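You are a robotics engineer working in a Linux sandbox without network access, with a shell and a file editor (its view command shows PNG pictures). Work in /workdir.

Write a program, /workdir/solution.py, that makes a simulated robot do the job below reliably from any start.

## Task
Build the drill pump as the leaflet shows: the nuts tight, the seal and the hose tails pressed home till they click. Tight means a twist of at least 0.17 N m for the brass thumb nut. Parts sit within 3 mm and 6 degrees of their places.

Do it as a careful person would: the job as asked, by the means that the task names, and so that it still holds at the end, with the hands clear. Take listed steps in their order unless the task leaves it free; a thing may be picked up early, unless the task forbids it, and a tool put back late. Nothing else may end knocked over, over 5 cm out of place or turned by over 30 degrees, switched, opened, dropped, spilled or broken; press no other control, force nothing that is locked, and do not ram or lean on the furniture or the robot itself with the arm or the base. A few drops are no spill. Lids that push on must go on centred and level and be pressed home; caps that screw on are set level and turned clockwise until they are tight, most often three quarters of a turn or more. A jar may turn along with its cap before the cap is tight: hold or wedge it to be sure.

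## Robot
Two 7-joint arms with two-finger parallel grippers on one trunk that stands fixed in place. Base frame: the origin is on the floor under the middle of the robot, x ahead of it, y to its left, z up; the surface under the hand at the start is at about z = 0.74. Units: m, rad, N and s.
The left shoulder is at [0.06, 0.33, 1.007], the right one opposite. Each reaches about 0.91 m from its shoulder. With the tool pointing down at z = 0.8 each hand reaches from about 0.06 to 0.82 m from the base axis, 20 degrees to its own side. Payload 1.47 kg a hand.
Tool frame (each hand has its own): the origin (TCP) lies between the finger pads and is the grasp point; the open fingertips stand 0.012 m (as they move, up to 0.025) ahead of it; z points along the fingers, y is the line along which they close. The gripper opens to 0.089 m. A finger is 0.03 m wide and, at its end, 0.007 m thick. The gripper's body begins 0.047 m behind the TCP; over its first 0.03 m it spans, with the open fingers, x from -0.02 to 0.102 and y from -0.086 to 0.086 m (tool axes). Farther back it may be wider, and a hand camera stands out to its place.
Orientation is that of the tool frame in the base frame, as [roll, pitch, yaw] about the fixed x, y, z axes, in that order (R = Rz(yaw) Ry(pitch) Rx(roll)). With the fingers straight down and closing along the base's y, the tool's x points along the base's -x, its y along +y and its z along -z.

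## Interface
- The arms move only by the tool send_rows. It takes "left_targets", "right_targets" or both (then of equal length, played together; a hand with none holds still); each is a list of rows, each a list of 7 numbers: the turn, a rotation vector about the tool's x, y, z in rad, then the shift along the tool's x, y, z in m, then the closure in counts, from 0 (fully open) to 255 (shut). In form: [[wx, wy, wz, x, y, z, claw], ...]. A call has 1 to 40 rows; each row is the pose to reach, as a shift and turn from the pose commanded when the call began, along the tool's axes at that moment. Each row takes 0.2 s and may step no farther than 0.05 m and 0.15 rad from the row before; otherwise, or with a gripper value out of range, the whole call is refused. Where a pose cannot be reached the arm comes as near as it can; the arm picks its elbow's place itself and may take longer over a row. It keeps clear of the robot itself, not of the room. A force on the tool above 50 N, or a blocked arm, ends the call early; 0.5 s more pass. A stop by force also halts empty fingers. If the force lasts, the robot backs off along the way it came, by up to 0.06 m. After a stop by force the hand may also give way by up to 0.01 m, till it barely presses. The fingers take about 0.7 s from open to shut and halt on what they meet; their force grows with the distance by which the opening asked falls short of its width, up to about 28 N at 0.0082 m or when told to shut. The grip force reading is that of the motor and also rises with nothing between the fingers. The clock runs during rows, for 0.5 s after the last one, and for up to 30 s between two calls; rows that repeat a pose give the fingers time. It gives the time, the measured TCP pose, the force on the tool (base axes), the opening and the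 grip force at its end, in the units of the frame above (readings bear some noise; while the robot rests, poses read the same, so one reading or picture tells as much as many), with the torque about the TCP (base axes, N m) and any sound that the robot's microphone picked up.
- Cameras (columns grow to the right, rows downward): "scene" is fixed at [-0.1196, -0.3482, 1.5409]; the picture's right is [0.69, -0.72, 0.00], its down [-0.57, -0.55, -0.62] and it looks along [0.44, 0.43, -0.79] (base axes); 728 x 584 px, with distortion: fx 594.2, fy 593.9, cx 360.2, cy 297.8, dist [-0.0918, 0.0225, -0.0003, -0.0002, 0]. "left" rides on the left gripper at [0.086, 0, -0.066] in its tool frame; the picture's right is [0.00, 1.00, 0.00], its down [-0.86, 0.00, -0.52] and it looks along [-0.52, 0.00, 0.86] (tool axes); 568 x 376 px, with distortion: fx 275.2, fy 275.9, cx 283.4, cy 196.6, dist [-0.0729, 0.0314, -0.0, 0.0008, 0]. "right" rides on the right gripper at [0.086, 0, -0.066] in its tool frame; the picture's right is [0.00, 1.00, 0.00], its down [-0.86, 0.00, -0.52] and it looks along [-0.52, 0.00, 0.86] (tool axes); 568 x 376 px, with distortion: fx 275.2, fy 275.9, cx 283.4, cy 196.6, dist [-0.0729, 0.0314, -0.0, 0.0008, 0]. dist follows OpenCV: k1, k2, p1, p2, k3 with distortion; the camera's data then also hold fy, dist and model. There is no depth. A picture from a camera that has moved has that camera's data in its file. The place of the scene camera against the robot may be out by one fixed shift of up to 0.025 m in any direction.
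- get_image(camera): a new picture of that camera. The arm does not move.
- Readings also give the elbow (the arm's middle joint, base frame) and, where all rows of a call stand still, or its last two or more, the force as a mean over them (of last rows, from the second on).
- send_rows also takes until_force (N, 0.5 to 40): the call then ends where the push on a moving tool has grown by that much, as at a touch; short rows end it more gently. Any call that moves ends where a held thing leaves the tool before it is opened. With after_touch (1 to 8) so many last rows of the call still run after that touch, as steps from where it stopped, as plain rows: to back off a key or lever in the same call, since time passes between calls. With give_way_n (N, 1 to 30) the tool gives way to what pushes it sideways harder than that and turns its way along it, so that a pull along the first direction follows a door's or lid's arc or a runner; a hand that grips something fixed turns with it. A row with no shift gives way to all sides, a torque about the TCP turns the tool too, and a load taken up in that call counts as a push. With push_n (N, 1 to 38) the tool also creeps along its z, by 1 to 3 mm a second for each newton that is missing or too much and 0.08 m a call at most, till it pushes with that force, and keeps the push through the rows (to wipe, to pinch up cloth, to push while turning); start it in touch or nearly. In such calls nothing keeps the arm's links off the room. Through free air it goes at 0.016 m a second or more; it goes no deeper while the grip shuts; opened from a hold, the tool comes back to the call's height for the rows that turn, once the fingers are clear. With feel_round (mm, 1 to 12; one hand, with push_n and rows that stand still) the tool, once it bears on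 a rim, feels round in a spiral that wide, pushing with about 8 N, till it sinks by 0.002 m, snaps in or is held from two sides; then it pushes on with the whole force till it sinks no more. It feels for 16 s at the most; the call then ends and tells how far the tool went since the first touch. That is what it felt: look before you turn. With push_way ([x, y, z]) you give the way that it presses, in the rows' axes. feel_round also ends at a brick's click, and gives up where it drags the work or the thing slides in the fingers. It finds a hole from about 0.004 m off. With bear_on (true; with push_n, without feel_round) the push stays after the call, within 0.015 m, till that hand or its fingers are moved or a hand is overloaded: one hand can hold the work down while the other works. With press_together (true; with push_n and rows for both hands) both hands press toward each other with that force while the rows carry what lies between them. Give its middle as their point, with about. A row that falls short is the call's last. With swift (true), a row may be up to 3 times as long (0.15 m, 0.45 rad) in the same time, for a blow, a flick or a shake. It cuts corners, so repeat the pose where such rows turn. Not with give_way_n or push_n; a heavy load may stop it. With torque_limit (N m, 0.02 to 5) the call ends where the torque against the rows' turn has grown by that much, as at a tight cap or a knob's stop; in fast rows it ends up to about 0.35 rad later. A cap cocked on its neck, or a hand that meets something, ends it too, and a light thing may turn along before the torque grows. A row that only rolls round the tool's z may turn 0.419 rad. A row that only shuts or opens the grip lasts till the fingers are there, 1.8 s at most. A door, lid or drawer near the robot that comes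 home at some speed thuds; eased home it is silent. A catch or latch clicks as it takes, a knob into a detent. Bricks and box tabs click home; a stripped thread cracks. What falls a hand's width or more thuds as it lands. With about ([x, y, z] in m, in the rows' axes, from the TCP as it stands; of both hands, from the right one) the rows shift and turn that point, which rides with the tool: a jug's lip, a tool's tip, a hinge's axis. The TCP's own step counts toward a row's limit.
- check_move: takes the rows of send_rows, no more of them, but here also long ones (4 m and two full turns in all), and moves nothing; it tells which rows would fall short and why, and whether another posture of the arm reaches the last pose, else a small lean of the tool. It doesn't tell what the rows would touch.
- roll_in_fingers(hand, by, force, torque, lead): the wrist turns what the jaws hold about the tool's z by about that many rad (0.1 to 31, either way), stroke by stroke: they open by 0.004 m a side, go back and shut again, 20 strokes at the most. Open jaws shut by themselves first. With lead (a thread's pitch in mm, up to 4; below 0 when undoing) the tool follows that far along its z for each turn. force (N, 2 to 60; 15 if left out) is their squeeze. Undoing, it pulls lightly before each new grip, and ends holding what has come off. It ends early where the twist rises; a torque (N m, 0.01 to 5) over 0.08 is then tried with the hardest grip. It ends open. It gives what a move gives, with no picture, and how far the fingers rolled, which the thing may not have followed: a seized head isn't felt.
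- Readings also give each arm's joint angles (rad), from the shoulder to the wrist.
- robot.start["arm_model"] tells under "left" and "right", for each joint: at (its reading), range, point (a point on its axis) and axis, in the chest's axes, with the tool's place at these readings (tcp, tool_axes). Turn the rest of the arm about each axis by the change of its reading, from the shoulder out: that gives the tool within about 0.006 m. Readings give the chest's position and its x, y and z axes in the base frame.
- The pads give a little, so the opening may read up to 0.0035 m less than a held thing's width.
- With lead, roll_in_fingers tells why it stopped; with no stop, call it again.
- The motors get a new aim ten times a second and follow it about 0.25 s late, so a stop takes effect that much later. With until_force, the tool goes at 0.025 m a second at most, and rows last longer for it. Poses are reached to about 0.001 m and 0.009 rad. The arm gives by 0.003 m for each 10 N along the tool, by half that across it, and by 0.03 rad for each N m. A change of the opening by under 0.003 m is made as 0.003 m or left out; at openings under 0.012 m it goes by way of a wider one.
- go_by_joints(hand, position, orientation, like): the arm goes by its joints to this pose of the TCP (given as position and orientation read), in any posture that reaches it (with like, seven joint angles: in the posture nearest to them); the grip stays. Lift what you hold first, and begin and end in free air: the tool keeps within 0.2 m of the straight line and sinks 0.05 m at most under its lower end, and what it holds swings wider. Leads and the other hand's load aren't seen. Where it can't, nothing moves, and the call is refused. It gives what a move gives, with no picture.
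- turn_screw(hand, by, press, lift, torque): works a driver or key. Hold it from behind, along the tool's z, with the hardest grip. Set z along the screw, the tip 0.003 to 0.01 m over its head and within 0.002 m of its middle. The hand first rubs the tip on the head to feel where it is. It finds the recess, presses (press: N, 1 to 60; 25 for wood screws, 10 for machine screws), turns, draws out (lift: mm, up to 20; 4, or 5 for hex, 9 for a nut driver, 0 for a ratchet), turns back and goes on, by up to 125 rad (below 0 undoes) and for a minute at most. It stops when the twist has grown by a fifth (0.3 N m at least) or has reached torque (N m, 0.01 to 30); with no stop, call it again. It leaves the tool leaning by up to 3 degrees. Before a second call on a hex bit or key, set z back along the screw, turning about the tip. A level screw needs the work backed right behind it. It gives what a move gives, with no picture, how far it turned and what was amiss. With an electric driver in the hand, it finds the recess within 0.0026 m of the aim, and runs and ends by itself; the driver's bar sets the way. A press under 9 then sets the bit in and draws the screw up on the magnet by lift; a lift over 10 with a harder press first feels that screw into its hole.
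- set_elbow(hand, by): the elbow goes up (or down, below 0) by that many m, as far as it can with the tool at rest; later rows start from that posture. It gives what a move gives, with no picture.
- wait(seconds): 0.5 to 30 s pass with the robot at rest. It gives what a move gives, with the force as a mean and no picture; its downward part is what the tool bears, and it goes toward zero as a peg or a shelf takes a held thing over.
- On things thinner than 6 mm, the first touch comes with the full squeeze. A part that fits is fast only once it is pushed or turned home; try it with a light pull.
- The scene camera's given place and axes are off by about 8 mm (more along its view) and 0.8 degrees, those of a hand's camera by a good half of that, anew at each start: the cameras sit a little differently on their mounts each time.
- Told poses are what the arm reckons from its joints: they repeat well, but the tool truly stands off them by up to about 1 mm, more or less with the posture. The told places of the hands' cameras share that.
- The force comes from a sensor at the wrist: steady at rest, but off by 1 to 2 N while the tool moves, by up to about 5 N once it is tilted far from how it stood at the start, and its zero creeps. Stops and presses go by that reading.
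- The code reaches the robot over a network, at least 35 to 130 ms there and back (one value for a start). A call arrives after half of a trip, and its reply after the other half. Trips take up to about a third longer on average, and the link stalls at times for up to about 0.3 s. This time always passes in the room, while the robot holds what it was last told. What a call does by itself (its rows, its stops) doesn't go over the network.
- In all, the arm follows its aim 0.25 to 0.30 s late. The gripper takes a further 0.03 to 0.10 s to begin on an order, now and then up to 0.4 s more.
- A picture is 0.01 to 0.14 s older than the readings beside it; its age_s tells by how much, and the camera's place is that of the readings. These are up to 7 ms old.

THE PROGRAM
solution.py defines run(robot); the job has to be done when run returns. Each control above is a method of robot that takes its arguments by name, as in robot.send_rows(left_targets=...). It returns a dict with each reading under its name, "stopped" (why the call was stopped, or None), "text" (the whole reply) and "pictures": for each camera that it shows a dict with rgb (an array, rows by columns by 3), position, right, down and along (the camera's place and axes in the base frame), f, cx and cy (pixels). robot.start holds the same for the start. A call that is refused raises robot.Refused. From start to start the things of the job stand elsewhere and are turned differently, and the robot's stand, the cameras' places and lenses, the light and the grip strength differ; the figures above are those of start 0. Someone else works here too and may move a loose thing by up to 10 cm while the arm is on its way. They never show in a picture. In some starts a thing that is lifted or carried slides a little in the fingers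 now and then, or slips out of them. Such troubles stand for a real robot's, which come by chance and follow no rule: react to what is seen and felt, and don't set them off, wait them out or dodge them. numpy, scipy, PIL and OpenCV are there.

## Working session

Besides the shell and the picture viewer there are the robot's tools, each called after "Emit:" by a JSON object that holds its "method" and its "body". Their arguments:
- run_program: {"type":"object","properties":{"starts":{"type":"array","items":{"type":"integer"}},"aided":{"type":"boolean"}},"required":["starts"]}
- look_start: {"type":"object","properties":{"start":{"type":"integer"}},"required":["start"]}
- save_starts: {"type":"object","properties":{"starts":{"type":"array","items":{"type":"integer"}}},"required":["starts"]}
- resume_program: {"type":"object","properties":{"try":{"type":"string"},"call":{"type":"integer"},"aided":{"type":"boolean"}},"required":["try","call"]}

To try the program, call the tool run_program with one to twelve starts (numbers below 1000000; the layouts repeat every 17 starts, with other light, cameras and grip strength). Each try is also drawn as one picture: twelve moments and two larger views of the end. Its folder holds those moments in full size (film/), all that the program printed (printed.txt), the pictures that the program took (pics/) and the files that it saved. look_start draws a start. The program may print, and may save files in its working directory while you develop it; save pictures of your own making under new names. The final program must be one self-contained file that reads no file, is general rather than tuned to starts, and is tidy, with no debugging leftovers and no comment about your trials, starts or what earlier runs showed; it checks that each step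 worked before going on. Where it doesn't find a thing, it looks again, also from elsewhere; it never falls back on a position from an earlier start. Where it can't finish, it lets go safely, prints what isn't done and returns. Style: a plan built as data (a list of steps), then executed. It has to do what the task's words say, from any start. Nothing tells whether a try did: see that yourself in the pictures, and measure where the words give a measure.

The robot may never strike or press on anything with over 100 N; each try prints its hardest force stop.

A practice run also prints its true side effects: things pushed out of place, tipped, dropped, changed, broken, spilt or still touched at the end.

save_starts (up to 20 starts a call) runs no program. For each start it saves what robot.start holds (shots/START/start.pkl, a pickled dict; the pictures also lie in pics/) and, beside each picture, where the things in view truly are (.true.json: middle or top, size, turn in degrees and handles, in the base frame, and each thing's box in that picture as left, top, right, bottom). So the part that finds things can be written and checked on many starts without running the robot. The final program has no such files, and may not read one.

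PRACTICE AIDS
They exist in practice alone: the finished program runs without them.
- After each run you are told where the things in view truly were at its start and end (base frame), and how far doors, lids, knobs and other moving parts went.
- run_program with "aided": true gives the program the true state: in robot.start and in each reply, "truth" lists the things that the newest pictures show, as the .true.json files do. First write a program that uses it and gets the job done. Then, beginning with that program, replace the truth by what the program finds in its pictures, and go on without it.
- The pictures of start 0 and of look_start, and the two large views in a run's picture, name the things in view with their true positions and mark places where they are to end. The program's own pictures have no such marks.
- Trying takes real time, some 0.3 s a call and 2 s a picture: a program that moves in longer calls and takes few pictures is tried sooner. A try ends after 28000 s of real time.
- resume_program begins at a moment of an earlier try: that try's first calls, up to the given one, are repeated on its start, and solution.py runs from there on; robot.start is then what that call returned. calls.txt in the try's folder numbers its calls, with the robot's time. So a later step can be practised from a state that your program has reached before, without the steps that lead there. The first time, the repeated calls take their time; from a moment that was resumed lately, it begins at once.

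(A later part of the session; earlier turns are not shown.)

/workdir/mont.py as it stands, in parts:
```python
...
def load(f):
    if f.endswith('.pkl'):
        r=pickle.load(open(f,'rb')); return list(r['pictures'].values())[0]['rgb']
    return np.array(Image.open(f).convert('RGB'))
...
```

```bash
cd /workdir && cat meas.py m_body.py m_parts.py m_small.py; cat dump.py
```

```text
import pickle,numpy as np,cv2,sys
from scipy.optimize import least_squares
from scipy.spatial.transform import Rotation as Rot
from PIL import Image
def rv(w): return Rot.from_rotvec(w).as_matrix()
class View:
    def __init__(s,f):
        r=pickle.load(open(f,'rb')); s.name=f.split('/')[-1][:-4]
        s.hand,p=list(r['pictures'].items())[0]; s.p=p; s.st=r['state']; s.truth=r.get('truth')
        s.R0=np.array([p['right'],p['down'],p['along']]); u,_,v=np.linalg.svd(s.R0); s.R0=u@v; s.c0=np.array(p['position'])
        s.img=cv2.GaussianBlur(p['rgb'].astype(np.float32),(0,0),0.6); s.cal(np.zeros(6))
        g=p['rgb'].max(2); m=np.zeros(g.shape,np.uint8)
        cv2.fillPoly(m,[np.array([[135,258],[165,258],[190,305],[150,376],[65,376]]),np.array([[398,258],[430,258],[505,376],[415,376],[378,305]])],1); s.hide=m>0
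    def cal(s,d):
        s.R=rv(d[:3])@s.R0; s.c=s.c0+s.R0.T@d[3:]
    def proj(s,X):
        p=s.p; c=(X-s.c)@s.R.T
        x,y=c[...,0]/c[...,2],c[...,1]/c[...,2]; k1,k2,p1,p2,k3=p['dist']; r=x*x+y*y; g=1+k1*r+k2*r*r
        return np.stack([p['f']*(x*g+2*p1*x*y+p2*(r+2*x*x))+p['cx'],p['fy']*(y*g+p1*(r+2*y*y)+2*p2*x*y)+p['cy']],-1)
    def edges(s,uv,n,rng):
        t=np.arange(-rng-1,rng+1.01,0.5); P=(uv[:,None]+t[None,:,None]*n[:,None]).astype(np.float32)
        v=cv2.remap(s.img,P[...,0],P[...,1],cv2.INTER_CUBIC); g=np.linalg.norm(v[:,2:]-v[:,:-2],axis=2); t=t[1:-1]
        pk=np.zeros_like(g); pk[:,1:-1]=g[:,1:-1]*((g[:,1:-1]>=g[:,2:])&(g[:,1:-1]>=g[:,:-2]))
        i=np.clip(np.argmax(np.sqrt(pk)*np.exp(-.5*(t/rng)**2),1),1,len(t)-2); a=np.arange(len(g))
        l,c,r=g[a,i-1],g[a,i],g[a,i+1]; off=t[i]+0.5*np.clip(0.5*(l-r)/np.minimum(l-2*c+r,-1e-6),-1,1)
        return off,pk[a,i]
def ring(x,y,z,r,a0=0,a1=360,n=36):
    a=np.radians(a0+(a1-a0)*(np.arange(n)+.5)/n); return np.c_[x+r*np.cos(a),y+r*np.sin(a),z+0*a],np.c_[-np.sin(a),np.cos(a),0*a]
def line(p,q,n=16):
    p,q=np.array(p,float),np.array(q,float); t=((np.arange(n)+.5)/n)[:,None]; return p+t*(q-p),np.tile((q-p)/np.linalg.norm(q-p),(n,1))
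def flanks(x,y,z0,z1,r0,r1,eye,n=8):
    a=np.arctan2(eye[1]-y,eye[0]-x); d=np.hypot(eye[0]-x,eye[1]-y); k=(r1-r0)/(z1-z0); c=np.clip((r0+k*(eye[2]-z0))/d,-1,1); b=np.arccos(c)
    return [line([x+r0*np.cos(a+s*b),y+r0*np.sin(a+s*b),z0],[x+r1*np.cos(a+s*b),y+r1*np.sin(a+s*b),z1],n) for s in(1,-1)]
def cyl(P,x,y,z0,z1,r,m=0.4): return (np.hypot(P[...,0]-x,P[...,1]-y)<r-m)&(P[...,2]>z0+m)&(P[...,2]<z1-m)
def box(P,x0,x1,y0,y1,z0,z1,m=0.4): return (P[...,0]>x0+m)&(P[...,0]<x1-m)&(P[...,1]>y0+m)&(P[...,1]<y1-m)&(P[...,2]>z0+m)&(P[...,2]<z1-m)
class NS(dict):
    __getattr__=dict.__getitem__
def measure(model,par,free,views,cal,freecal=(),ranges=(6,4,3,2,1.5,1.5),out='v/a.png',zoom=2,half=130,thr=6,cols=3):
    par=NS(par); cal={h:np.array(c,float) for h,c in cal.items()}
    def unpack(x):
        p=NS(par); p.update(zip(free,x)); c=dict(cal)
        for i,h in enumerate(freecal): c[h]=x[len(free)+6*i:len(free)+6*i+6]/1000
        return p,c
    def pts(p,v):
        R=rv(np.radians([0,0,p.yaw]))@rv(np.radians([0,p.get('tilt',0),0])); o=np.array([p.X,p.Y,p.Z]); eye=R.T@(v.c*1000-o)
        E,ins=model(p,eye); P=np.vstack([e[0] for e in E]); T=np.vstack([e[1] for e in E]); return (P@R.T+o)/1000,T@R.T,P,eye,ins
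    x=np.r_[[par[k] for k in free],np.concatenate([cal[h]*1000 for h in freecal]) if freecal else []]; x0=x.copy()
    for rng in ranges:
        p,c=unpack(x); obs=[]
        for v in views:
            v.cal(c[v.hand]); W,T,P,eye,ins=pts(p,v); uv=v.proj(W); t=v.proj(W+T*1e-4)-uv; t/=np.linalg.norm(t,axis=1)[:,None]+1e-12; n=np.c_[-t[:,1],t[:,0]]
            d=eye-P; d/=np.linalg.norm(d,axis=1)[:,None]; ok=~ins(P[:,None]+d[:,None]*np.arange(.5,70,.7)[None,:,None]).any(1)
            ok&=(uv[:,0]>6)&(uv[:,0]<561)&(uv[:,1]>6)&(uv[:,1]<369)
            ij=np.clip(uv,0,[567,375]).astype(int); ok&=~v.hide[ij[:,1],ij[:,0]]
            off,st=v.edges(uv,n,rng); w=ok*np.clip(st/thr-0.5,0,1); obs.append((uv+off[:,None]*n,n,w,ok))
        def res(x):
            p,c=unpack(x); r=[]
            for v,(q,n,w,ok) in zip(views,obs):
                v.cal(c[v.hand]); r.append((((v.proj(pts(p,v)[0])-q)*n).sum(1)*w)[w>0])
            return np.concatenate(r+[(x-x0)*0.02])
        s=least_squares(res,x,loss='cauchy',f_scale=max(0.3,rng/6),max_nfev=8,diff_step=None,x_scale=1.0); x=s.x
    p,c=unpack(x); sd=np.sqrt(np.diag(np.linalg.pinv(s.jac.T@s.jac)))*0.4
    print(' '.join(f'{k}={p[k]:.2f}({e:.2f})' for k,e in zip(free,sd))); print({h:np.round(c[h]*1000,2).tolist() for h in freecal})
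    ims=[];txt=''
    for v,(q,n,w,ok) in zip(views,obs):
        v.cal(c[v.hand]); uv=v.proj(pts(p,v)[0]); r=((uv-q)*n).sum(1)[w>0]
        sh=np.linalg.lstsq(n[w>0][abs(r)<1],r[abs(r)<1],rcond=None)[0]
        txt+=f'{v.name}:{np.median(abs(r)):.2f}/{np.round(sh,2)} '
        m=uv[ok].mean(0); M=np.array([[zoom,0,zoom*(half-m[0])],[0,zoom,zoom*(half-m[1])]]); im=cv2.warpAffine(v.p['rgb'],M,(int(2*half*zoom),)*2,flags=cv2.INTER_CUBIC)
        for a in uv[ok]@M[:,:2].T+M[:,2]: cv2.circle(im,(int(a[0]*16),int(a[1]*16)),16,(255,0,255),-1,cv2.LINE_AA,4)
        ims.append(im)
    print(txt)
    ims=ims[:2*cols]
    while len(ims)%cols and len(ims)>cols: ims.append(ims[0]*0)
    Image.fromarray(np.vstack([np.hstack(ims[i:i+cols]) for i in range(0,len(ims),cols)])).save(out)
    return p,c
from meas import *
def body(p,eye):
    E=[line([p.x0,-83,p.t],[p.x0,83,p.t],30),line([p.x1,-83,p.t],[p.x1,83,p.t],30)]
    st=[(p.s0,0),(p.s1x,p.s1y),(p.s1x,-p.s1y)]
    for s in(1,-1):
        E+=[line([p.x0+12,s*p.w,p.t],[p.x1-12,s*p.w,p.t],20),ring(p.hx0,s*p.hy,p.t,p.hr,n=12),ring(p.hx1,s*p.hy,p.t,p.hr,n=12),ring(p.px,s*p.py,p.h,p.pr,n=24),ring(p.px,s*p.py,p.h,p.ar,0 if s>0 else 180,180 if s>0 else 360,16)]
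        E+=[line([p.px+k*p.ar,s*52,p.h],[p.px+k*p.ar,s*p.py,p.h],8) for k in(1,-1)]
        E+=[ring(p.ox,0,p.h,p.R,s*22,s*62,12)]
    E+=[ring(p.cx,0,p.h,p.cr,n=60),ring(p.cx,0,p.f,p.cr,n=40),ring(p.bx,0,p.f,p.br,n=16),ring(p.ox,0,p.h,p.R,150,210,12)]
    for (x,y),a in zip(st,(0,120,240)):
        E+=[ring(x,y,p.sz,p.tr,n=12),ring(x,y,p.h,p.er,a-55,a+55,10)]+flanks(x,y,p.h+8,p.sz-2,p.sr,p.sr,eye,6)
    def ins(P):
        m=box(P,p.x0,p.x1,-p.w,p.w,0,p.t)|cyl(P,p.ox,0,0,p.h,p.R)|box(P,-p.ar,p.ar,-p.py,p.py,0,p.h)|cyl(P,0,p.py,0,p.h,p.ar)|cyl(P,0,-p.py,0,p.h,p.ar)
        for x,y in st: m|=cyl(P,x,y,0,p.h,p.er)|cyl(P,x,y,0,p.sz,p.sr)
        return m&~cyl(P,p.cx,0,p.f,99,p.cr,-.4)
    return E,ins
V=[View(f'runs/003_start0/{n}.pkl') for n in ['body0','body3','body7','body4','rbody2','rbody1','body1','body2','body5','body6','body8','body9','rbody0']]
par=dict(X=420,Y=20,Z=752,yaw=0,x0=-56,x1=60,w=95,t=5,hx0=-44,hx1=46,hy=80,hr=3.5,px=0,py=77.5,pr=7.3,ar=15,h=38,ox=0,R=43,cx=-3,cr=32.5,f=12,bx=0,br=5.3,s0=46,s1x=-23,s1y=40,sz=64,tr=2.5,sr=3.2,er=11)
cal={'left':np.zeros(6),'right':np.zeros(6)}
p,c=measure(body,par,['X','Y','Z','yaw','h','x0','x1'],V,cal,['left','right'],ranges=(12,9,6,4))
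p,c=measure(body,p,[k for k in par if k not in('bx','sz')],V,c,['left','right'],ranges=(5,4,3,2,1.5),half=150)
pickle.dump(c,open('cal0.pkl','wb'))
from meas import *
import sys
exec(open('m_body.py').read().split('V=[')[0])
L=lambda *n:[View(f'runs/003_start0/{x}.pkl') for x in n]
c=pickle.load(open('cal0.pkl','rb'))
bp=dict(X=425,Y=20,Z=752,yaw=0,x0=-58,x1=60,w=95,t=5.5,hx0=-44,hx1=46,hy=80,hr=3.4,px=0,py=76,pr=7.15,ar=15,h=40,ox=0,R=43,cx=-3,cr=32,f=14,bx=0,br=5.2,s0=46,s1x=-23,s1y=39.84,sz=64,tr=2,sr=3,er=11)
if 'r' in sys.argv:
    p,c=measure(body,bp,['X','Y','Z','yaw'],L('rbody0','rbody1','rbody2'),c,['right'],ranges=(5,4,3,2,1.5,1.5))
    p,c=measure(body,bp,['X','Y','Z','yaw','t','f','sz','tr','pr'],L(*[f'body{i}' for i in range(10)]),c,['left'],ranges=(3,2,1.5,1.5))
    pickle.dump(c,open('cal0.pkl','wb'))
def cover(p,eye):
    H=[(p.s*np.cos(a),p.s*np.sin(a),np.degrees(a)) for a in np.radians([0,120,240])]
    E=[ring(p.bx,p.by,p.H,p.br,n=30),ring(p.bx,p.by,p.H,p.hr,n=20),ring(p.bx,p.by,p.t,p.br,n=30)]+flanks(p.bx,p.by,p.t,p.H,p.br,p.br,eye)
    for x,y,a in H: E+=[ring(x,y,p.t,p.r,n=14),ring(x,y,p.t,p.er,a-65,a+65,12),ring(p.ox,p.oy,p.t,p.R,a+22,a+98,20)]
    return E,lambda P:cyl(P,p.bx,p.by,0,p.H,p.br)
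def gasket(p,eye):
    H=[(p.s*np.cos(a),p.s*np.sin(a),np.degrees(a)) for a in np.radians([0,120,240])]
    E=[ring(p.bx,p.by,p.t,p.ri,n=60)]
    for x,y,a in H: E+=[ring(x,y,p.t,p.r,n=14),ring(x,y,p.t,p.er,a-65,a+65,12),ring(p.ox,p.oy,p.t,p.R,a+22,a+98,20)]
    return E,lambda P:cyl(P,0,0,0,-1,1)
def rotor(p,eye):
    E=[ring(0,0,p.H,p.tr,n=16)]+flanks(0,0,p.z1+5,p.H-2,p.sr,p.sr,eye,12)+flanks(0,0,p.z0,p.z1,p.R,p.R,eye)
    for a in (0,90,180,270):
        M=rv(np.radians([0,0,a])); E+=[ring(0,0,p.z1,p.R,a+10,a+80,14),ring(0,0,p.z0,p.R,a+10,a+80,10)]
        E+=[line(M@[p.r0+1,s*p.w,p.z1],M@[p.R-2,s*p.w,p.z1],10) for s in(1,-1)]+[line(M@[p.r0,-1.5,p.z1],M@[p.r0,1.5,p.z1],3)]
    return E,lambda P:cyl(P,0,0,p.z0,p.z1,p.R)|cyl(P,0,0,0,p.H,p.sr)
if 'c' in sys.argv:
    par=dict(X=541,Y=209,Z=752,yaw=-5.5,s=46,bx=0,by=0,H=22,br=12,hr=5.5,t=6,r=3.5,er=10,R=43,ox=0,oy=0)
    V=L('cover0','cover1','cover2','seal0')
    p,_=measure(cover,par,['X','Y','yaw'],V,c,ranges=(20,14,10,6),half=150,cols=2)
    p,_=measure(cover,p,[k for k in par if k!='Z'],V,c,ranges=(6,4,3,2,1.5),half=150,out='v/a.png',cols=4,zoom=1.6)
    par=dict(X=475,Y=-185,Z=762,yaw=0,s=46,bx=0,by=0,ri=35,t=3,r=3.5,er=10,R=43,ox=0,oy=0)
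    V=L('gasket0','gasket1','rbody0','rbody1')
    p,_=measure(gasket,par,['X','Y','yaw'],V,c,ranges=(10,6))
    p,_=measure(gasket,p,[k for k in par if k!='Z'],V,c,ranges=(6,4,3,2,1.5),half=150,out='v/b.png',cols=4,zoom=1.6)
    par=dict(X=277,Y=-25,Z=752,yaw=27,H=79,tr=4,sr=5,z0=9,z1=34,R=28,r0=9.5,w=3)
    V=L('rotor0','rotor1','rotor2','body3')
    p,_=measure(rotor,par,[k for k in par if k!='Z'],V,c,ranges=(5,4,3,2,1.5),half=75,out='v/c.png',cols=4,zoom=3.2)
    Image.fromarray(np.vstack([np.array(Image.open(f'v/{k}.png')) for k in 'abc'])).save('v/a.png')
from meas import *
sys.argv=['x']
exec(open('m_parts.py').read())
def lathe(prof,eye,n=24):
    E=[]
    for (z0,r0),(z1,r1) in zip(prof,prof[1:]):
        if z1-z0>2: E+=flanks(0,0,z0,z1,r0,r1,eye)
    return E
def nut(p,eye):
    E=[ring(0,0,p.H,p.R-.3),ring(0,0,p.z,p.R-.3),ring(0,0,0,p.r-.3,n=20),ring(0,0,p.H,p.hr,n=12)]+flanks(0,0,p.z,p.H,p.R,p.R,eye)+flanks(0,0,0,p.z,p.r,p.r,eye)
    return E,lambda P:cyl(P,0,0,0,p.z,p.r,.1)|cyl(P,0,0,p.z,p.H,p.R,.1)
def seal(p,eye):
    E=[ring(0,0,p.H,p.R),ring(0,0,0,p.R),ring(0,0,p.H,p.hr,n=20)]+flanks(0,0,0,p.H,p.R,p.R,eye)
    return E,lambda P:cyl(P,0,0,0,p.H,p.R,.1)
def tail(p,eye):
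    E=[ring(0,0,0,p.r-.7,n=20),ring(0,0,p.z0,p.R-.5),ring(0,0,p.z1,p.R-.5),ring(0,0,p.H,p.tr,n=20)]+flanks(0,0,1.5,p.z0,p.r,p.r,eye)+flanks(0,0,p.z0+1,p.z1-1,p.R,p.R,eye)+flanks(0,0,p.z1,p.H-1,p.br,p.br,eye,16)
    return E,lambda P:cyl(P,0,0,0,p.z0,p.r,.1)|cyl(P,0,0,p.z0,p.z1,p.R,.1)|cyl(P,0,0,p.z1,p.H,p.br,.1)
def rectm(x,y,z,a,b,c=3): return [line([x+s*a,y-b+c,z],[x+s*a,y+b-c,z]) for s in(1,-1)]+[line([x-a+c,y+s*b,z],[x+a-c,y+s*b,z]) for s in(1,-1)]
def fix(p,eye):
    E=rectm(p.ax,p.ay,p.az,p.aw,p.aw)+[ring(p.ax,p.ay,p.az,p.ar)]+rectm(p.bx,p.by,p.bz,p.bw,p.bw)+[ring(p.bx,p.by,p.bz,p.br)]+rectm(p.bx,p.cy,p.bz,p.bw,p.bw)+[ring(p.bx,p.cy,p.bz,p.br)]+rectm(p.rx,p.ry,p.rz,p.rw,p.rl)
    E+=[line([p.gx-p.gl,p.gy+s*p.gs+k*p.gw,p.gz],[p.gx+p.gl,p.gy+s*p.gs+k*p.gw,p.gz]) for s in(1,-1) for k in(1,-1)]
    E+=[line([p.gx+k*p.gl,p.gy+s*p.gs-3,p.gz],[p.gx+k*p.gl,p.gy+s*p.gs+3,p.gz],4) for s in(1,-1) for k in(1,-1)]
    E+=rectm(0,0,0,165,290)
    return E,lambda P:cyl(P,0,0,0,-1,1)
k=lambda par,*no:[a for a in par if a not in no]
par=dict(X=540,Y=-31,Z=752,yaw=0,H=18,R=12,z=7,r=7,hr=3.5)
measure(nut,par,k(par,'Z','yaw'),L('body3','body7','body0','body9'),c,ranges=(3,2,1.5),half=30,zoom=8,cols=4,out='v/a.png')
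par=dict(X=572,Y=13,Z=751.5,yaw=7,tilt=90,H=18,R=12,z=7,r=7,hr=3.5)
measure(nut,par,k(par,'hr','H'),L('seal0','body3','body0','body9'),c,ranges=(4,3,2,1.5),half=30,zoom=8,cols=4,out='v/b.png')
par=dict(X=554,Y=90,Z=752,yaw=0,H=13,R=17,hr=6)
measure(seal,par,k(par,'Z','yaw'),L('seal0','cover0','body0','body9'),c,ranges=(4,3,2,1.5),half=60,zoom=4,cols=4,out='v/c.png')
par=dict(X=306.5,Y=-148.5,Z=764.5,yaw=-110,tilt=90,H=50,R=12.5,z0=12,z1=25,r=7,br=7,tr=5.5)
measure(tail,par,k(par),L('rotor0','rotor2','body4'),c,ranges=(4,3,2,1.5),half=40,zoom=8,cols=3,out='v/d.png')
par=dict(X=390,Y=20,Z=752,yaw=0,ax=-15,ay=150,az=12,aw=25,ar=5.3,bx=-30,by=-150,bz=14,bw=18,br=7.7,cy=-210,rx=-100,ry=182.5,rz=10,rw=17,rl=87,gx=80,gy=-205,gl=60,gs=20,gw=4,gz=10)
p,_=measure(fix,par,k(par,'X','Y','Z','yaw'),L(*[f'body{i}' for i in range(10)],'rotor0','rotor1','vanes0'),c,ranges=(6,4,3,2,1.5),half=280,zoom=1,cols=3,out='v/e.png')
par=dict(X=547.7,Y=206,Z=752,yaw=-9.6,s=46,bx=0,by=0,H=22,br=13.4,hr=5.8,t=7,r=3.5,er=11,R=43,ox=0,oy=0)
p,_=measure(cover,par,k(par,'ox','oy','bx','by','H'),L('cover0','cover1','cover2','seal0'),c,ranges=(4,3,2,1.5),half=120,out='v/f.png',cols=4,zoom=2)
Image.fromarray(np.vstack([np.array(Image.open(f'v/{k}.png')) for k in 'abcf'])).save('v/a.png')
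import pickle,json,numpy as np
from PIL import Image
for s in range(17):
    th={}
    for c in ('scene','left','right'):
        for t in json.load(open(f'shots/{s}/pics/000_{c}.true.json'))['things']:
            th[(t['name'],tuple(t.get('centre',[0])))]=t
    st=pickle.load(open(f'shots/{s}/start.pkl','rb'))
    print('==',s,st['left_position'],st['right_position'],st['pictures']['scene']['position'], st['chest position'])
    for k,t in sorted(th.items()):
        print('  ',t['name'].ljust(18),*[v for a,v in t.items() if a not in ('name','box')]) if 1 else 0
ims=[pickle.load(open(f'shots/{s}/start.pkl','rb'))['pictures']['scene']['rgb'] for s in range(17)]
print([i.shape for i in ims])
for k in range(3):
    g=ims[6*k:6*k+6]
    W=np.zeros((584*2,728*3,3),np.uint8)
    for i,m in enumerate(g):
        W[(i//3)*584:(i//3)*584+m.shape[0],(i%3)*728:(i%3)*728+m.shape[1]]=m
    Image.fromarray(W).save(f'v/sc{k}.png')
```

View /workdir/start0/pics/000_scene.png

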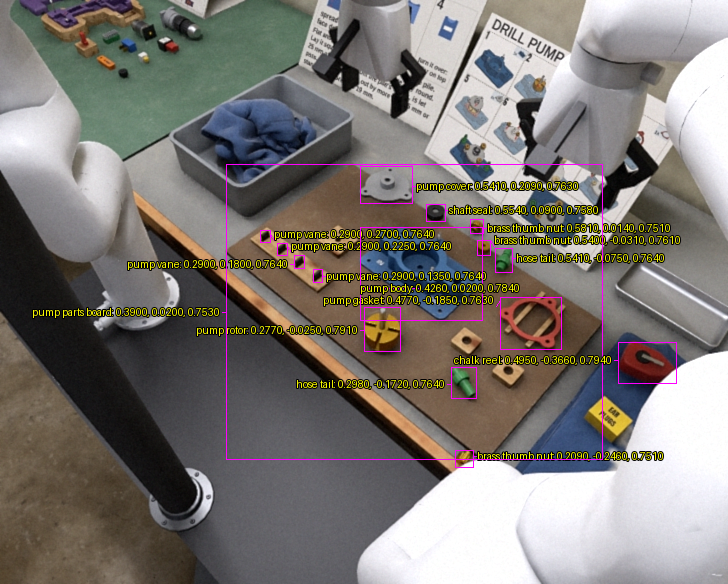

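```bash
cd /workdir && cat > d2.py <<'E'
import pickle,json,numpy as np
for s in range(17):
    th={}
    for c in ('scene','left','right'):
        for t in json.load(open(f'shots/{s}/pics/000_{c}.true.json'))['things']:
            th[(t['name'],tuple(t.get('centre',[0])))]=t
    if s==0: print(list(th.values())[:3])
    b=[t for t in th.values() if 'board' in t['name']][0]
    o=np.array(b['centre'])*1000
    print('==',s,o[:2], end=' ')
    for k,t in sorted(th.items()):
        if any(n in t['name'] for n in ('board','vane','gasket','body')): continue
        c=np.array(t['centre'])*1000
        print(t['name'].split()[-1],[int(round(x)) for x in (c[0]-o[0],c[1]-o[1],c[2]-752)],*[int(v) for a,v in t.items() if 'deg' in a or a in('turn','tilt')],end='; ')
    print()
E
python3 d2.py; python3 mont.py v/a.png 3 0.8 0 shots/{1,2,3,4,5,6}/pics/000_scene.png; cat mont.py
```

```text
[{'name': 'pump rotor', 'centre': [0.277, -0.025, 0.791], 'size': [0.056, 0.056, 0.079], 'yaw': 117.0, 'tilt': 0, 'foot_top_z': [0.752, 0.831], 'box': [401, -3, 420, 0]}, {'name': 'pump vane', 'centre': [0.29, 0.27, 0.764], 'size': [0.018, 0.005, 0.024], 'yaw': 0.0, 'tilt': 0, 'foot_top_z': [0.752, 0.776]}, {'name': 'pump vane', 'centre': [0.29, 0.225, 0.764], 'size': [0.018, 0.005, 0.024], 'yaw': 0.0, 'tilt': 0, 'foot_top_z': [0.752, 0.776]}]
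== 0 [390.  20.] nut [-181, -266, -1] 90; nut [150, -51, 9] 0; nut [191, -6, -1] 90; reel [105, -386, 42] 0; tail [-92, -192, 12] 90; tail [151, -95, 12] 90; cover [151, 189, 11] 0; rotor [-113, -45, 39] 0; seal [164, 70, 6] 0; 
== 1 [490.  70.] t-shirt [59, 437, 38]; nut [-180, -227, -1] 90; nut [-84, -239, 9] 0; nut [180, -124, -1] 90; tail [-186, -155, 0] 90; tail [-156, -200, 12] 102; cover [135, 183, 11] 0; rotor [-188, 37, 27] 17; seal [174, 77, 2] 31; 
import sys,pickle,numpy as np,cv2
from PIL import Image
def load(f):
    if f.endswith('.pkl'):
        r=pickle.load(open(f,'rb')); return list(r['pictures'].values())[0]['rgb']
    return np.array(Image.open(f).convert('RGB'))
if __name__=='__main__':
    out,cols,sc,flip=sys.argv[1],int(sys.argv[2]),float(sys.argv[3]),int(sys.argv[4])
    ims=[load(f) for f in sys.argv[5:]]
    ims=[cv2.resize(i[::-1,::-1] if flip else i,None,fx=sc,fy=sc,interpolation=cv2.INTER_CUBIC if sc>1 else cv2.INTER_AREA) for i in ims]
    h=max(i.shape[0] for i in ims);w=max(i.shape[1] for i in ims)
    W=np.zeros((h*((len(ims)+cols-1)//cols),w*cols,3),np.uint8)
    for k,m in enumerate(ims):
        m=np.ascontiguousarray(m); cv2.putText(m,sys.argv[5+k].split('/')[-1][:-4],(3,12),0,0.45,(255,255,0),1)
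        W[(k//cols)*h:(k//cols)*h+m.shape[0],(k%cols)*w:(k%cols)*w+m.shape[1]]=m
    Image.fromarray(W).save(out)Traceback (most recent call last):
  File "/workdir/d2.py", line 8, in <module>
    b=[t for t in th.values() if 'board' in t['name']][0]
      ~~~~~~~~~~~~~~~~~~~~~~~~~~~~~~~~~~~~~~~~~~~~~~~~^^^
IndexError: list index out of range
```

View /workdir/v/a.png

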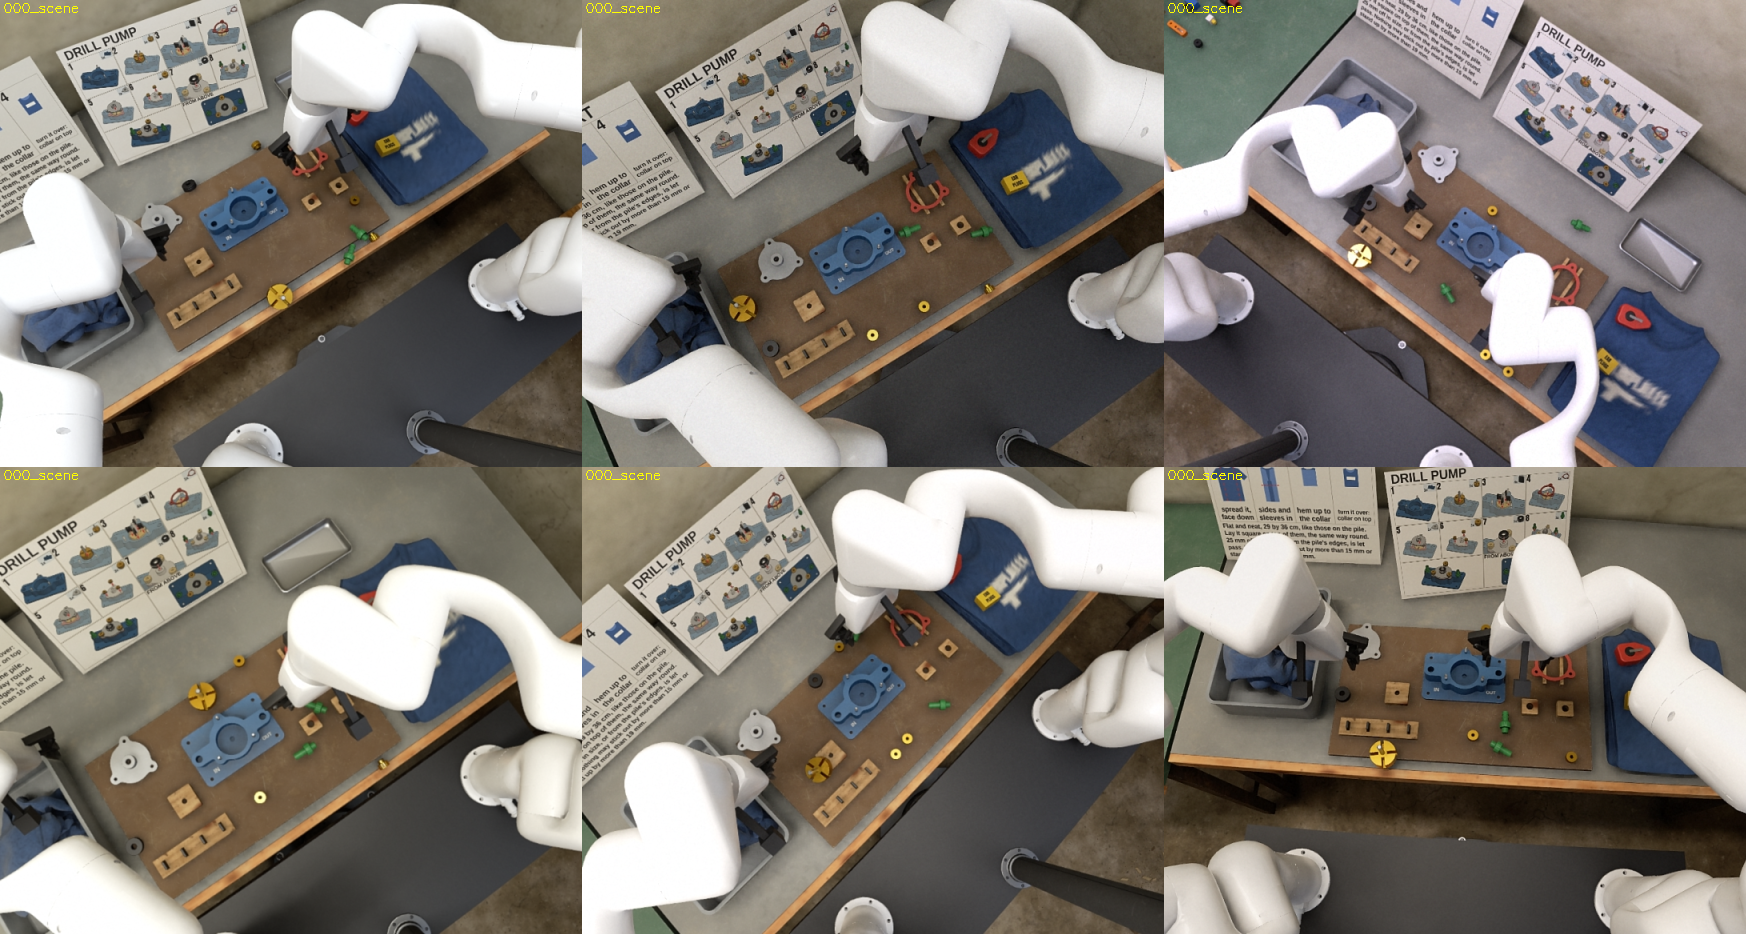

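```bash
cd /workdir && sed -i "s/b=\[t for t in th.values() if 'board' in t\['name'\]\]\[0\]/b=[t for t in th.values() if 'body' in t['name']][0]/; s/o=np.array(b\['centre'\])\*1000/o=np.array(b['centre'])*1000-[36,0,0]/; s/('board','vane','gasket','body')/('board','vane','gasket','body','shirt','reel')/; s/if 'deg' in a or a in('turn','tilt')/if a in('yaw','tilt')/" d2.py && python3 d2.py | tail -17; cat tH.py | head -60; ls runs
```

```text
== 0 [390.  20.] nut [-181, -266, -1] 98 90; nut [150, -51, 9] 85 0; nut [191, -6, -1] 97 90; tail [-92, -192, 12] -110 90; tail [151, -95, 12] 17 90; cover [151, 189, 11] 65 0; rotor [-113, -45, 39] 117 0; seal [164, 70, 6] 69 0; 
== 1 [490.  70.] nut [-180, -227, -1] 87 90; nut [-84, -239, 9] -110 0; nut [180, -124, -1] 92 90; tail [-186, -155, 0] -144 90; tail [-156, -200, 12] -76 102; cover [135, 183, 11] -88 0; rotor [-188, 37, 27] 17 17; seal [174, 77, 2] -168 31; 
== 2 [390.  70.] nut [-182, -207, -1] -91 90; nut [-143, -60, 9] -37 0; nut [-138, 65, 9] -30 0; tub [65, 440, 30] -90 0; tail [-69, -262, 12] 75 90; tail [18, -125, 12] -99 90; cover [117, 161, 11] -94 0; rotor [49, 274, 39] 119 0; seal [-52, 264, 6] -77 0; 
== 3 [490. -80.] nut [-163, -225, 9] -3 0; nut [-163, -160, 9] -120 0; nut [123, 30, 9] 114 0; box [-15, -385, 39] -98 0; tail [-102, -5, 13] -22 90; tail [227, -163, 0] 14 102; cover [142, 209, 11] 130 0; rotor [-158, 213, 39] 8 0; seal [-41, 282, 6] -30 0; 
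== 4 [390.  70.] nut [-181, -227, -1] 89 90; nut [-95, 19, 9] 75 0; nut [164, -102, 9] 151 0; tub [65, 440, 30] -90 0; tail [-69, -109, 12] 87 90; tail [-5, -178, 12] 36 90; cover [122, 199, 11] -105 0; rotor [142, 2, 39] -107 0; seal [-34, 284, 6] -142 0; 
== 5 [390. -30.] nut [-118, 45, 9] -105 0; nut [-112, 1, 9] -62 0; nut [159, -46, 9] -44 0; tail [-110, -110, 12] 47 90; tail [156, -106, 12] 117 90; cover [151, 230, 11] -123 0; rotor [-20, 197, 39] -170 18; seal [141, 52, 6] 141 0; 
== 6 [490.  20.] nut [-142, -240, 9] -90 0; nut [-106, -26, 9] 31 0; nut [161, -45, 9] 55 0; tail [-132, -88, 12] -116 90; tail [-71, -96, 12] 1 90; cover [105, 242, 11] 143 0; rotor [-162, 163, 39] 9 0; seal [-24, 275, 6] 163 0; 
== 7 [440.  20.] nut [-159, -193, 9] -2 0; nut [-101, -190, 9] 37 0; nut [-81, 80, 9] -112 0; box [-15, -385, 39] -98 0; tail [-160, -84, 12] 99 90; tail [-128, 7, 12] -80 90; cover [150, 179, 11] 125 0; rotor [-156, 118, 39] 89 0; seal [-156, 288, 3] 22 34; 
== 8 [490.  20.] nut [-150, -249, 9] -151 0; nut [-62, -258, 9] 20 0; nut [145, -20, 9] -8 0; box [-15, -385, 39] -98 0; tail [-121, 31, 13] -91 90; tail [213, -208, 0] 133 102; cover [98, 243, 11] 33 0; rotor [-154, -32, 39] 114 0; seal [137, 64, 6] -20 0; 
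== 9 [390. -80.] nut [-180, -174, -1] 95 90; nut [130, 6, 9] 4 0; nut [136, -101, 9] 51 0; tail [-98, -175, 13] -23 90; tail [-90, -61, 13] -72 90; cover [109, 193, 11] 78 0; rotor [-45, 211, 39] 165 17; seal [-106, 46, 6] -137 0; 
== 10 [440. -30.] nut [-181, -229, -1] 89 90; nut [-89, -192, 9] -118 0; nut [157, 81, 9] -153 0; tail [-99, 41, 12] -9 90; tail [160, -76, 12] -111 90; cover [158, 233, 11] 12 0; rotor [-125, -36, 39] -96 0; seal [-164, 95, 6] -177 0; 
== 11 [540.  20.] nut [-127, -45, 9] -21 0; nut [-91, -218, 9] 37 0; nut [-19, -261, 9] 175 0; box [-15, -385, 39] -98 0; tail [-191, -206, 0] 177 102; tail [-108, 24, 12] 98 90; cover [125, 209, 11] 158 0; rotor [-15, 150, 44] -90 0; seal [-173, 203, 3] -121 33; 
== 12 [490. -30.] nut [-162, -164, 9] -122 0; nut [-128, -55, 9] -45 0; nut [-103, -117, 9] 178 0; box [-15, -385, 39] -98 0; tail [-182, -267, 2] -149 107; tail [-95, -200, 12] -154 102; cover [164, 217, 12] 110 14; rotor [-19, 239, 39] 71 0; seal [-79, 73, 6] -5 0; 
== 13 [490.  70.] nut [-125, 51, 9] 143 0; nut [-94, -133, 9] 5 0; nut [-74, -35, 9] -60 0; box [-15, -385, 39] -98 0; tail [-132, 3, 12] 43 90; tail [1, -200, 12] 53 90; cover [168, 109, 11] 171 12; rotor [54, 167, 39] 136 0; seal [-162, 202, 6] 93 0; 
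== 14 [440.  70.] nut [-161, -99, 9] 3 0; nut [-151, -3, 9] -161 0; nut [-88, -30, 9] 118 0; tail [-127, -244, 12] 146 90; tail [139, 3, 12] 113 90; cover [132, 250, 11] -169 0; rotor [-15, 150, 44] -90 0; seal [-160, 162, 6] -165 0; 
== 15 [390. -30.] nut [-162, -150, 9] -63 0; nut [-135, -21, 9] 151 0; nut [140, 36, 9] 7 0; box [-15, -385, 39] -98 0; tail [-74, 1, 12] 65 90; tail [138, -13, 12] 35 90; cover [116, 175, 11] 76 0; rotor [191, -101, 30] 13 39; seal [-3, 275, 6] 100 0; 
== 16 [540. -30.] nut [-159, -18, 9] 14 0; nut [-96, -23, 9] 85 0; nut [154, -50, 9] -40 0; box [-15, -385, 39] -98 0; tail [-59, -130, 12] 47 90; tail [140, 31, 12] -28 90; cover [116, 208, 11] -136 0; rotor [-109, 53, 39] -152 0; seal [144, 92, 6] 117 0; 
def run(robot):
    R=H(robot,'left')
    def t(p,o):
        try: R.jgo(p,o); print(R.last['left_joint angles']); return True
        except robot.Refused as x: print('REFUSED',p,x)
    def chk(p,o):
        dd=R.R.T@(np.array(p)-R.p); v=Rot.from_matrix(R.R.T@o).as_rotvec()
        r=robot.check_move(left_targets=[[*map(float,v),*map(float,dd/1000),255]]); print( r['text'])
    chk([407,-55,914],ori(0,60))
    print('yaw 180 is', np.round(ori(180,60),2), np.round(ori(0,60),2))
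    t([407,-55,1000],ori(0,60)) or t([407,-55,950],ori(0,0))
    t([407,-55,950],ori(0,60))
    t([407,-55,914],ori(0,60))
    t([407,-55,914],ori(0,30))
    t([407,-55,914],ori(0,45))
    t([407,-55,914],ori(0,60))
    chk([407,-55,914],ori(0,60))
    R.snap('sc','scene')
002_start0
003_start0
004_start0
005_start0
006_start0
007_start0
008_start0
009_start0
010_start0
011_start0
012_start0
013_start0
014_start0
015_start0
016_start0
017_start0
018_start0
```

```bash
cd /workdir && ls runs/0{03,05,06,07,08,09,10,16,18}_start0/*.pkl | sed 's/runs.//; s/_start0//; s/.pkl//' | tr '\n' ' '; python3 - <<'E'
import json
seen=set()
for s in range(17):
  for c in ('scene','left','right'):
    for t in json.load(open(f'/workdir/shots/{s}/pics/000_{c}.true.json'))['things']:
        if t['name'] not in seen: seen.add(t['name']); print(s,{k:v for k,v in t.items() if k!='box'})
E
python3 mont.py v/a.png 3 1 0 runs/003_start0/{body0,body3,rotor0,seal0,cover1,vanes0}.pkl
```

```text
003/body0 003/body1 003/body2 003/body3 003/body4 003/body5 003/body6 003/body7 003/body8 003/body9 003/cover0 003/cover1 003/cover2 003/gasket0 003/gasket1 003/hold0 003/hold1 003/nut0 003/nut1 003/rbody0 003/rbody1 003/rbody2 003/rotor0 003/rotor1 003/rotor2 003/seal0 003/tail0 003/vanes0 003/vanes1 005/a0 005/a1 005/a2 005/a3 005/a4 005/v0a 005/v0b 005/v0c 005/v1a 005/v1b 005/v1c 006/c0 006/c1 006/c2 006/c3 006/g0 006/g1 006/g2 006/g3 006/g4 006/g5 006/v 007/n0 007/n1 007/n2 007/n3 007/r0 007/r1 007/r2 007/r3 007/r4 007/r5 008/r 008/r1 008/s0 008/s1 008/s2 008/s3 008/s4 009/s12 009/s20 009/s30 009/s5 009/t0 010/s6 010/t1 010/t2 016/t1 016/t2 018/t3 018/t4 018/t5 018/t6 018/t7 018/t8 018/t9 0 {'name': 'pump rotor', 'centre': [0.277, -0.025, 0.791], 'size': [0.056, 0.056, 0.079], 'yaw': 117.0, 'tilt':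 0, 'foot_top_z': [0.752, 0.831]}
0 {'name': 'pump vane', 'centre': [0.29, 0.27, 0.764], 'size': [0.018, 0.005, 0.024], 'yaw': 0.0, 'tilt': 0, 'foot_top_z': [0.752, 0.776]}
0 {'name': 'pump gasket', 'centre': [0.477, -0.185, 0.763], 'size': [0.101, 0.099, 0.003], 'yaw': -90.0, 'tilt': 0, 'foot_top_z': [0.762, 0.765]}
0 {'name': 'pump cover', 'centre': [0.541, 0.209, 0.763], 'size': [0.101, 0.099, 0.022], 'yaw': 65.0, 'tilt': 0, 'foot_top_z': [0.752, 0.774]}
0 {'name': 'brass thumb nut', 'centre': [0.54, -0.031, 0.761], 'size': [0.024, 0.023, 0.018], 'yaw': 85.0, 'tilt': 0, 'foot_top_z': [0.752, 0.77]}
0 {'name': 'shaft seal', 'centre': [0.554, 0.09, 0.758], 'size': [0.035, 0.033, 0.013], 'yaw': 69.0, 'tilt': 0, 'foot_top_z': [0.752, 0.765]}
0 {'name': 'hose tail', 'centre': [0.541, -0.075, 0.764], 'size': [0.025, 0.025, 0.05], 'yaw': 17.0, 'tilt': 90, 'foot_top_z': [0.752, 0.777]}
0 {'name': 'pump body', 'centre': [0.426, 0.02, 0.784], 'size': [0.19, 0.118, 0.064], 'yaw': -90.0, 'tilt': 0, 'foot_top_z': [0.752, 0.816]}
0 {'name': 'pump parts board', 'centre': [0.39, 0.02, 0.753], 'size': [0.58, 0.33, 0.026], 'yaw': -90.0, 'tilt': 0, 'foot_top_z': [0.74, 0.766]}
0 {'name': 'chalk reel', 'centre': [0.495, -0.366, 0.794], 'size': [0.078, 0.048, 0.03], 'yaw': -78.0, 'tilt': 0, 'foot_top_z': [0.779, 0.809]}
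1 {'name': 'blue work t-shirt', 'centre': [0.549, 0.507, 0.79], 'corners': [[0.446, 0.412, 0.759], [0.644, 0.426, 0.749], [0.667, 0.553, 0.753], [0.462, 0.593, 0.811]], 'top_z': 0.885, 'own_corners': [[0.506, 0.408, 0.746], [0.524, 0.44, 0.745], [0.589, 0.41, 0.774], [0.574, 0.41, 0.748]], 'lies_open': 0.12, 'neck': [0.57, 0.566, 0.822]}
2 {'name': 'grey laundry tub', 'centre': [0.455, 0.51, 0.782], 'size': [0.23, 0.3, 0.085], 'yaw': -90.0, 'tilt': 0, 'foot_top_z': [0.74, 0.825]}
3 {'name': 'earplug box', 'centre': [0.475, -0.465, 0.791], 'size': [0.05, 0.036, 0.024], 'yaw': -98.0, 'tilt': 0, 'foot_top_z': [0.779, 0.803]}
```

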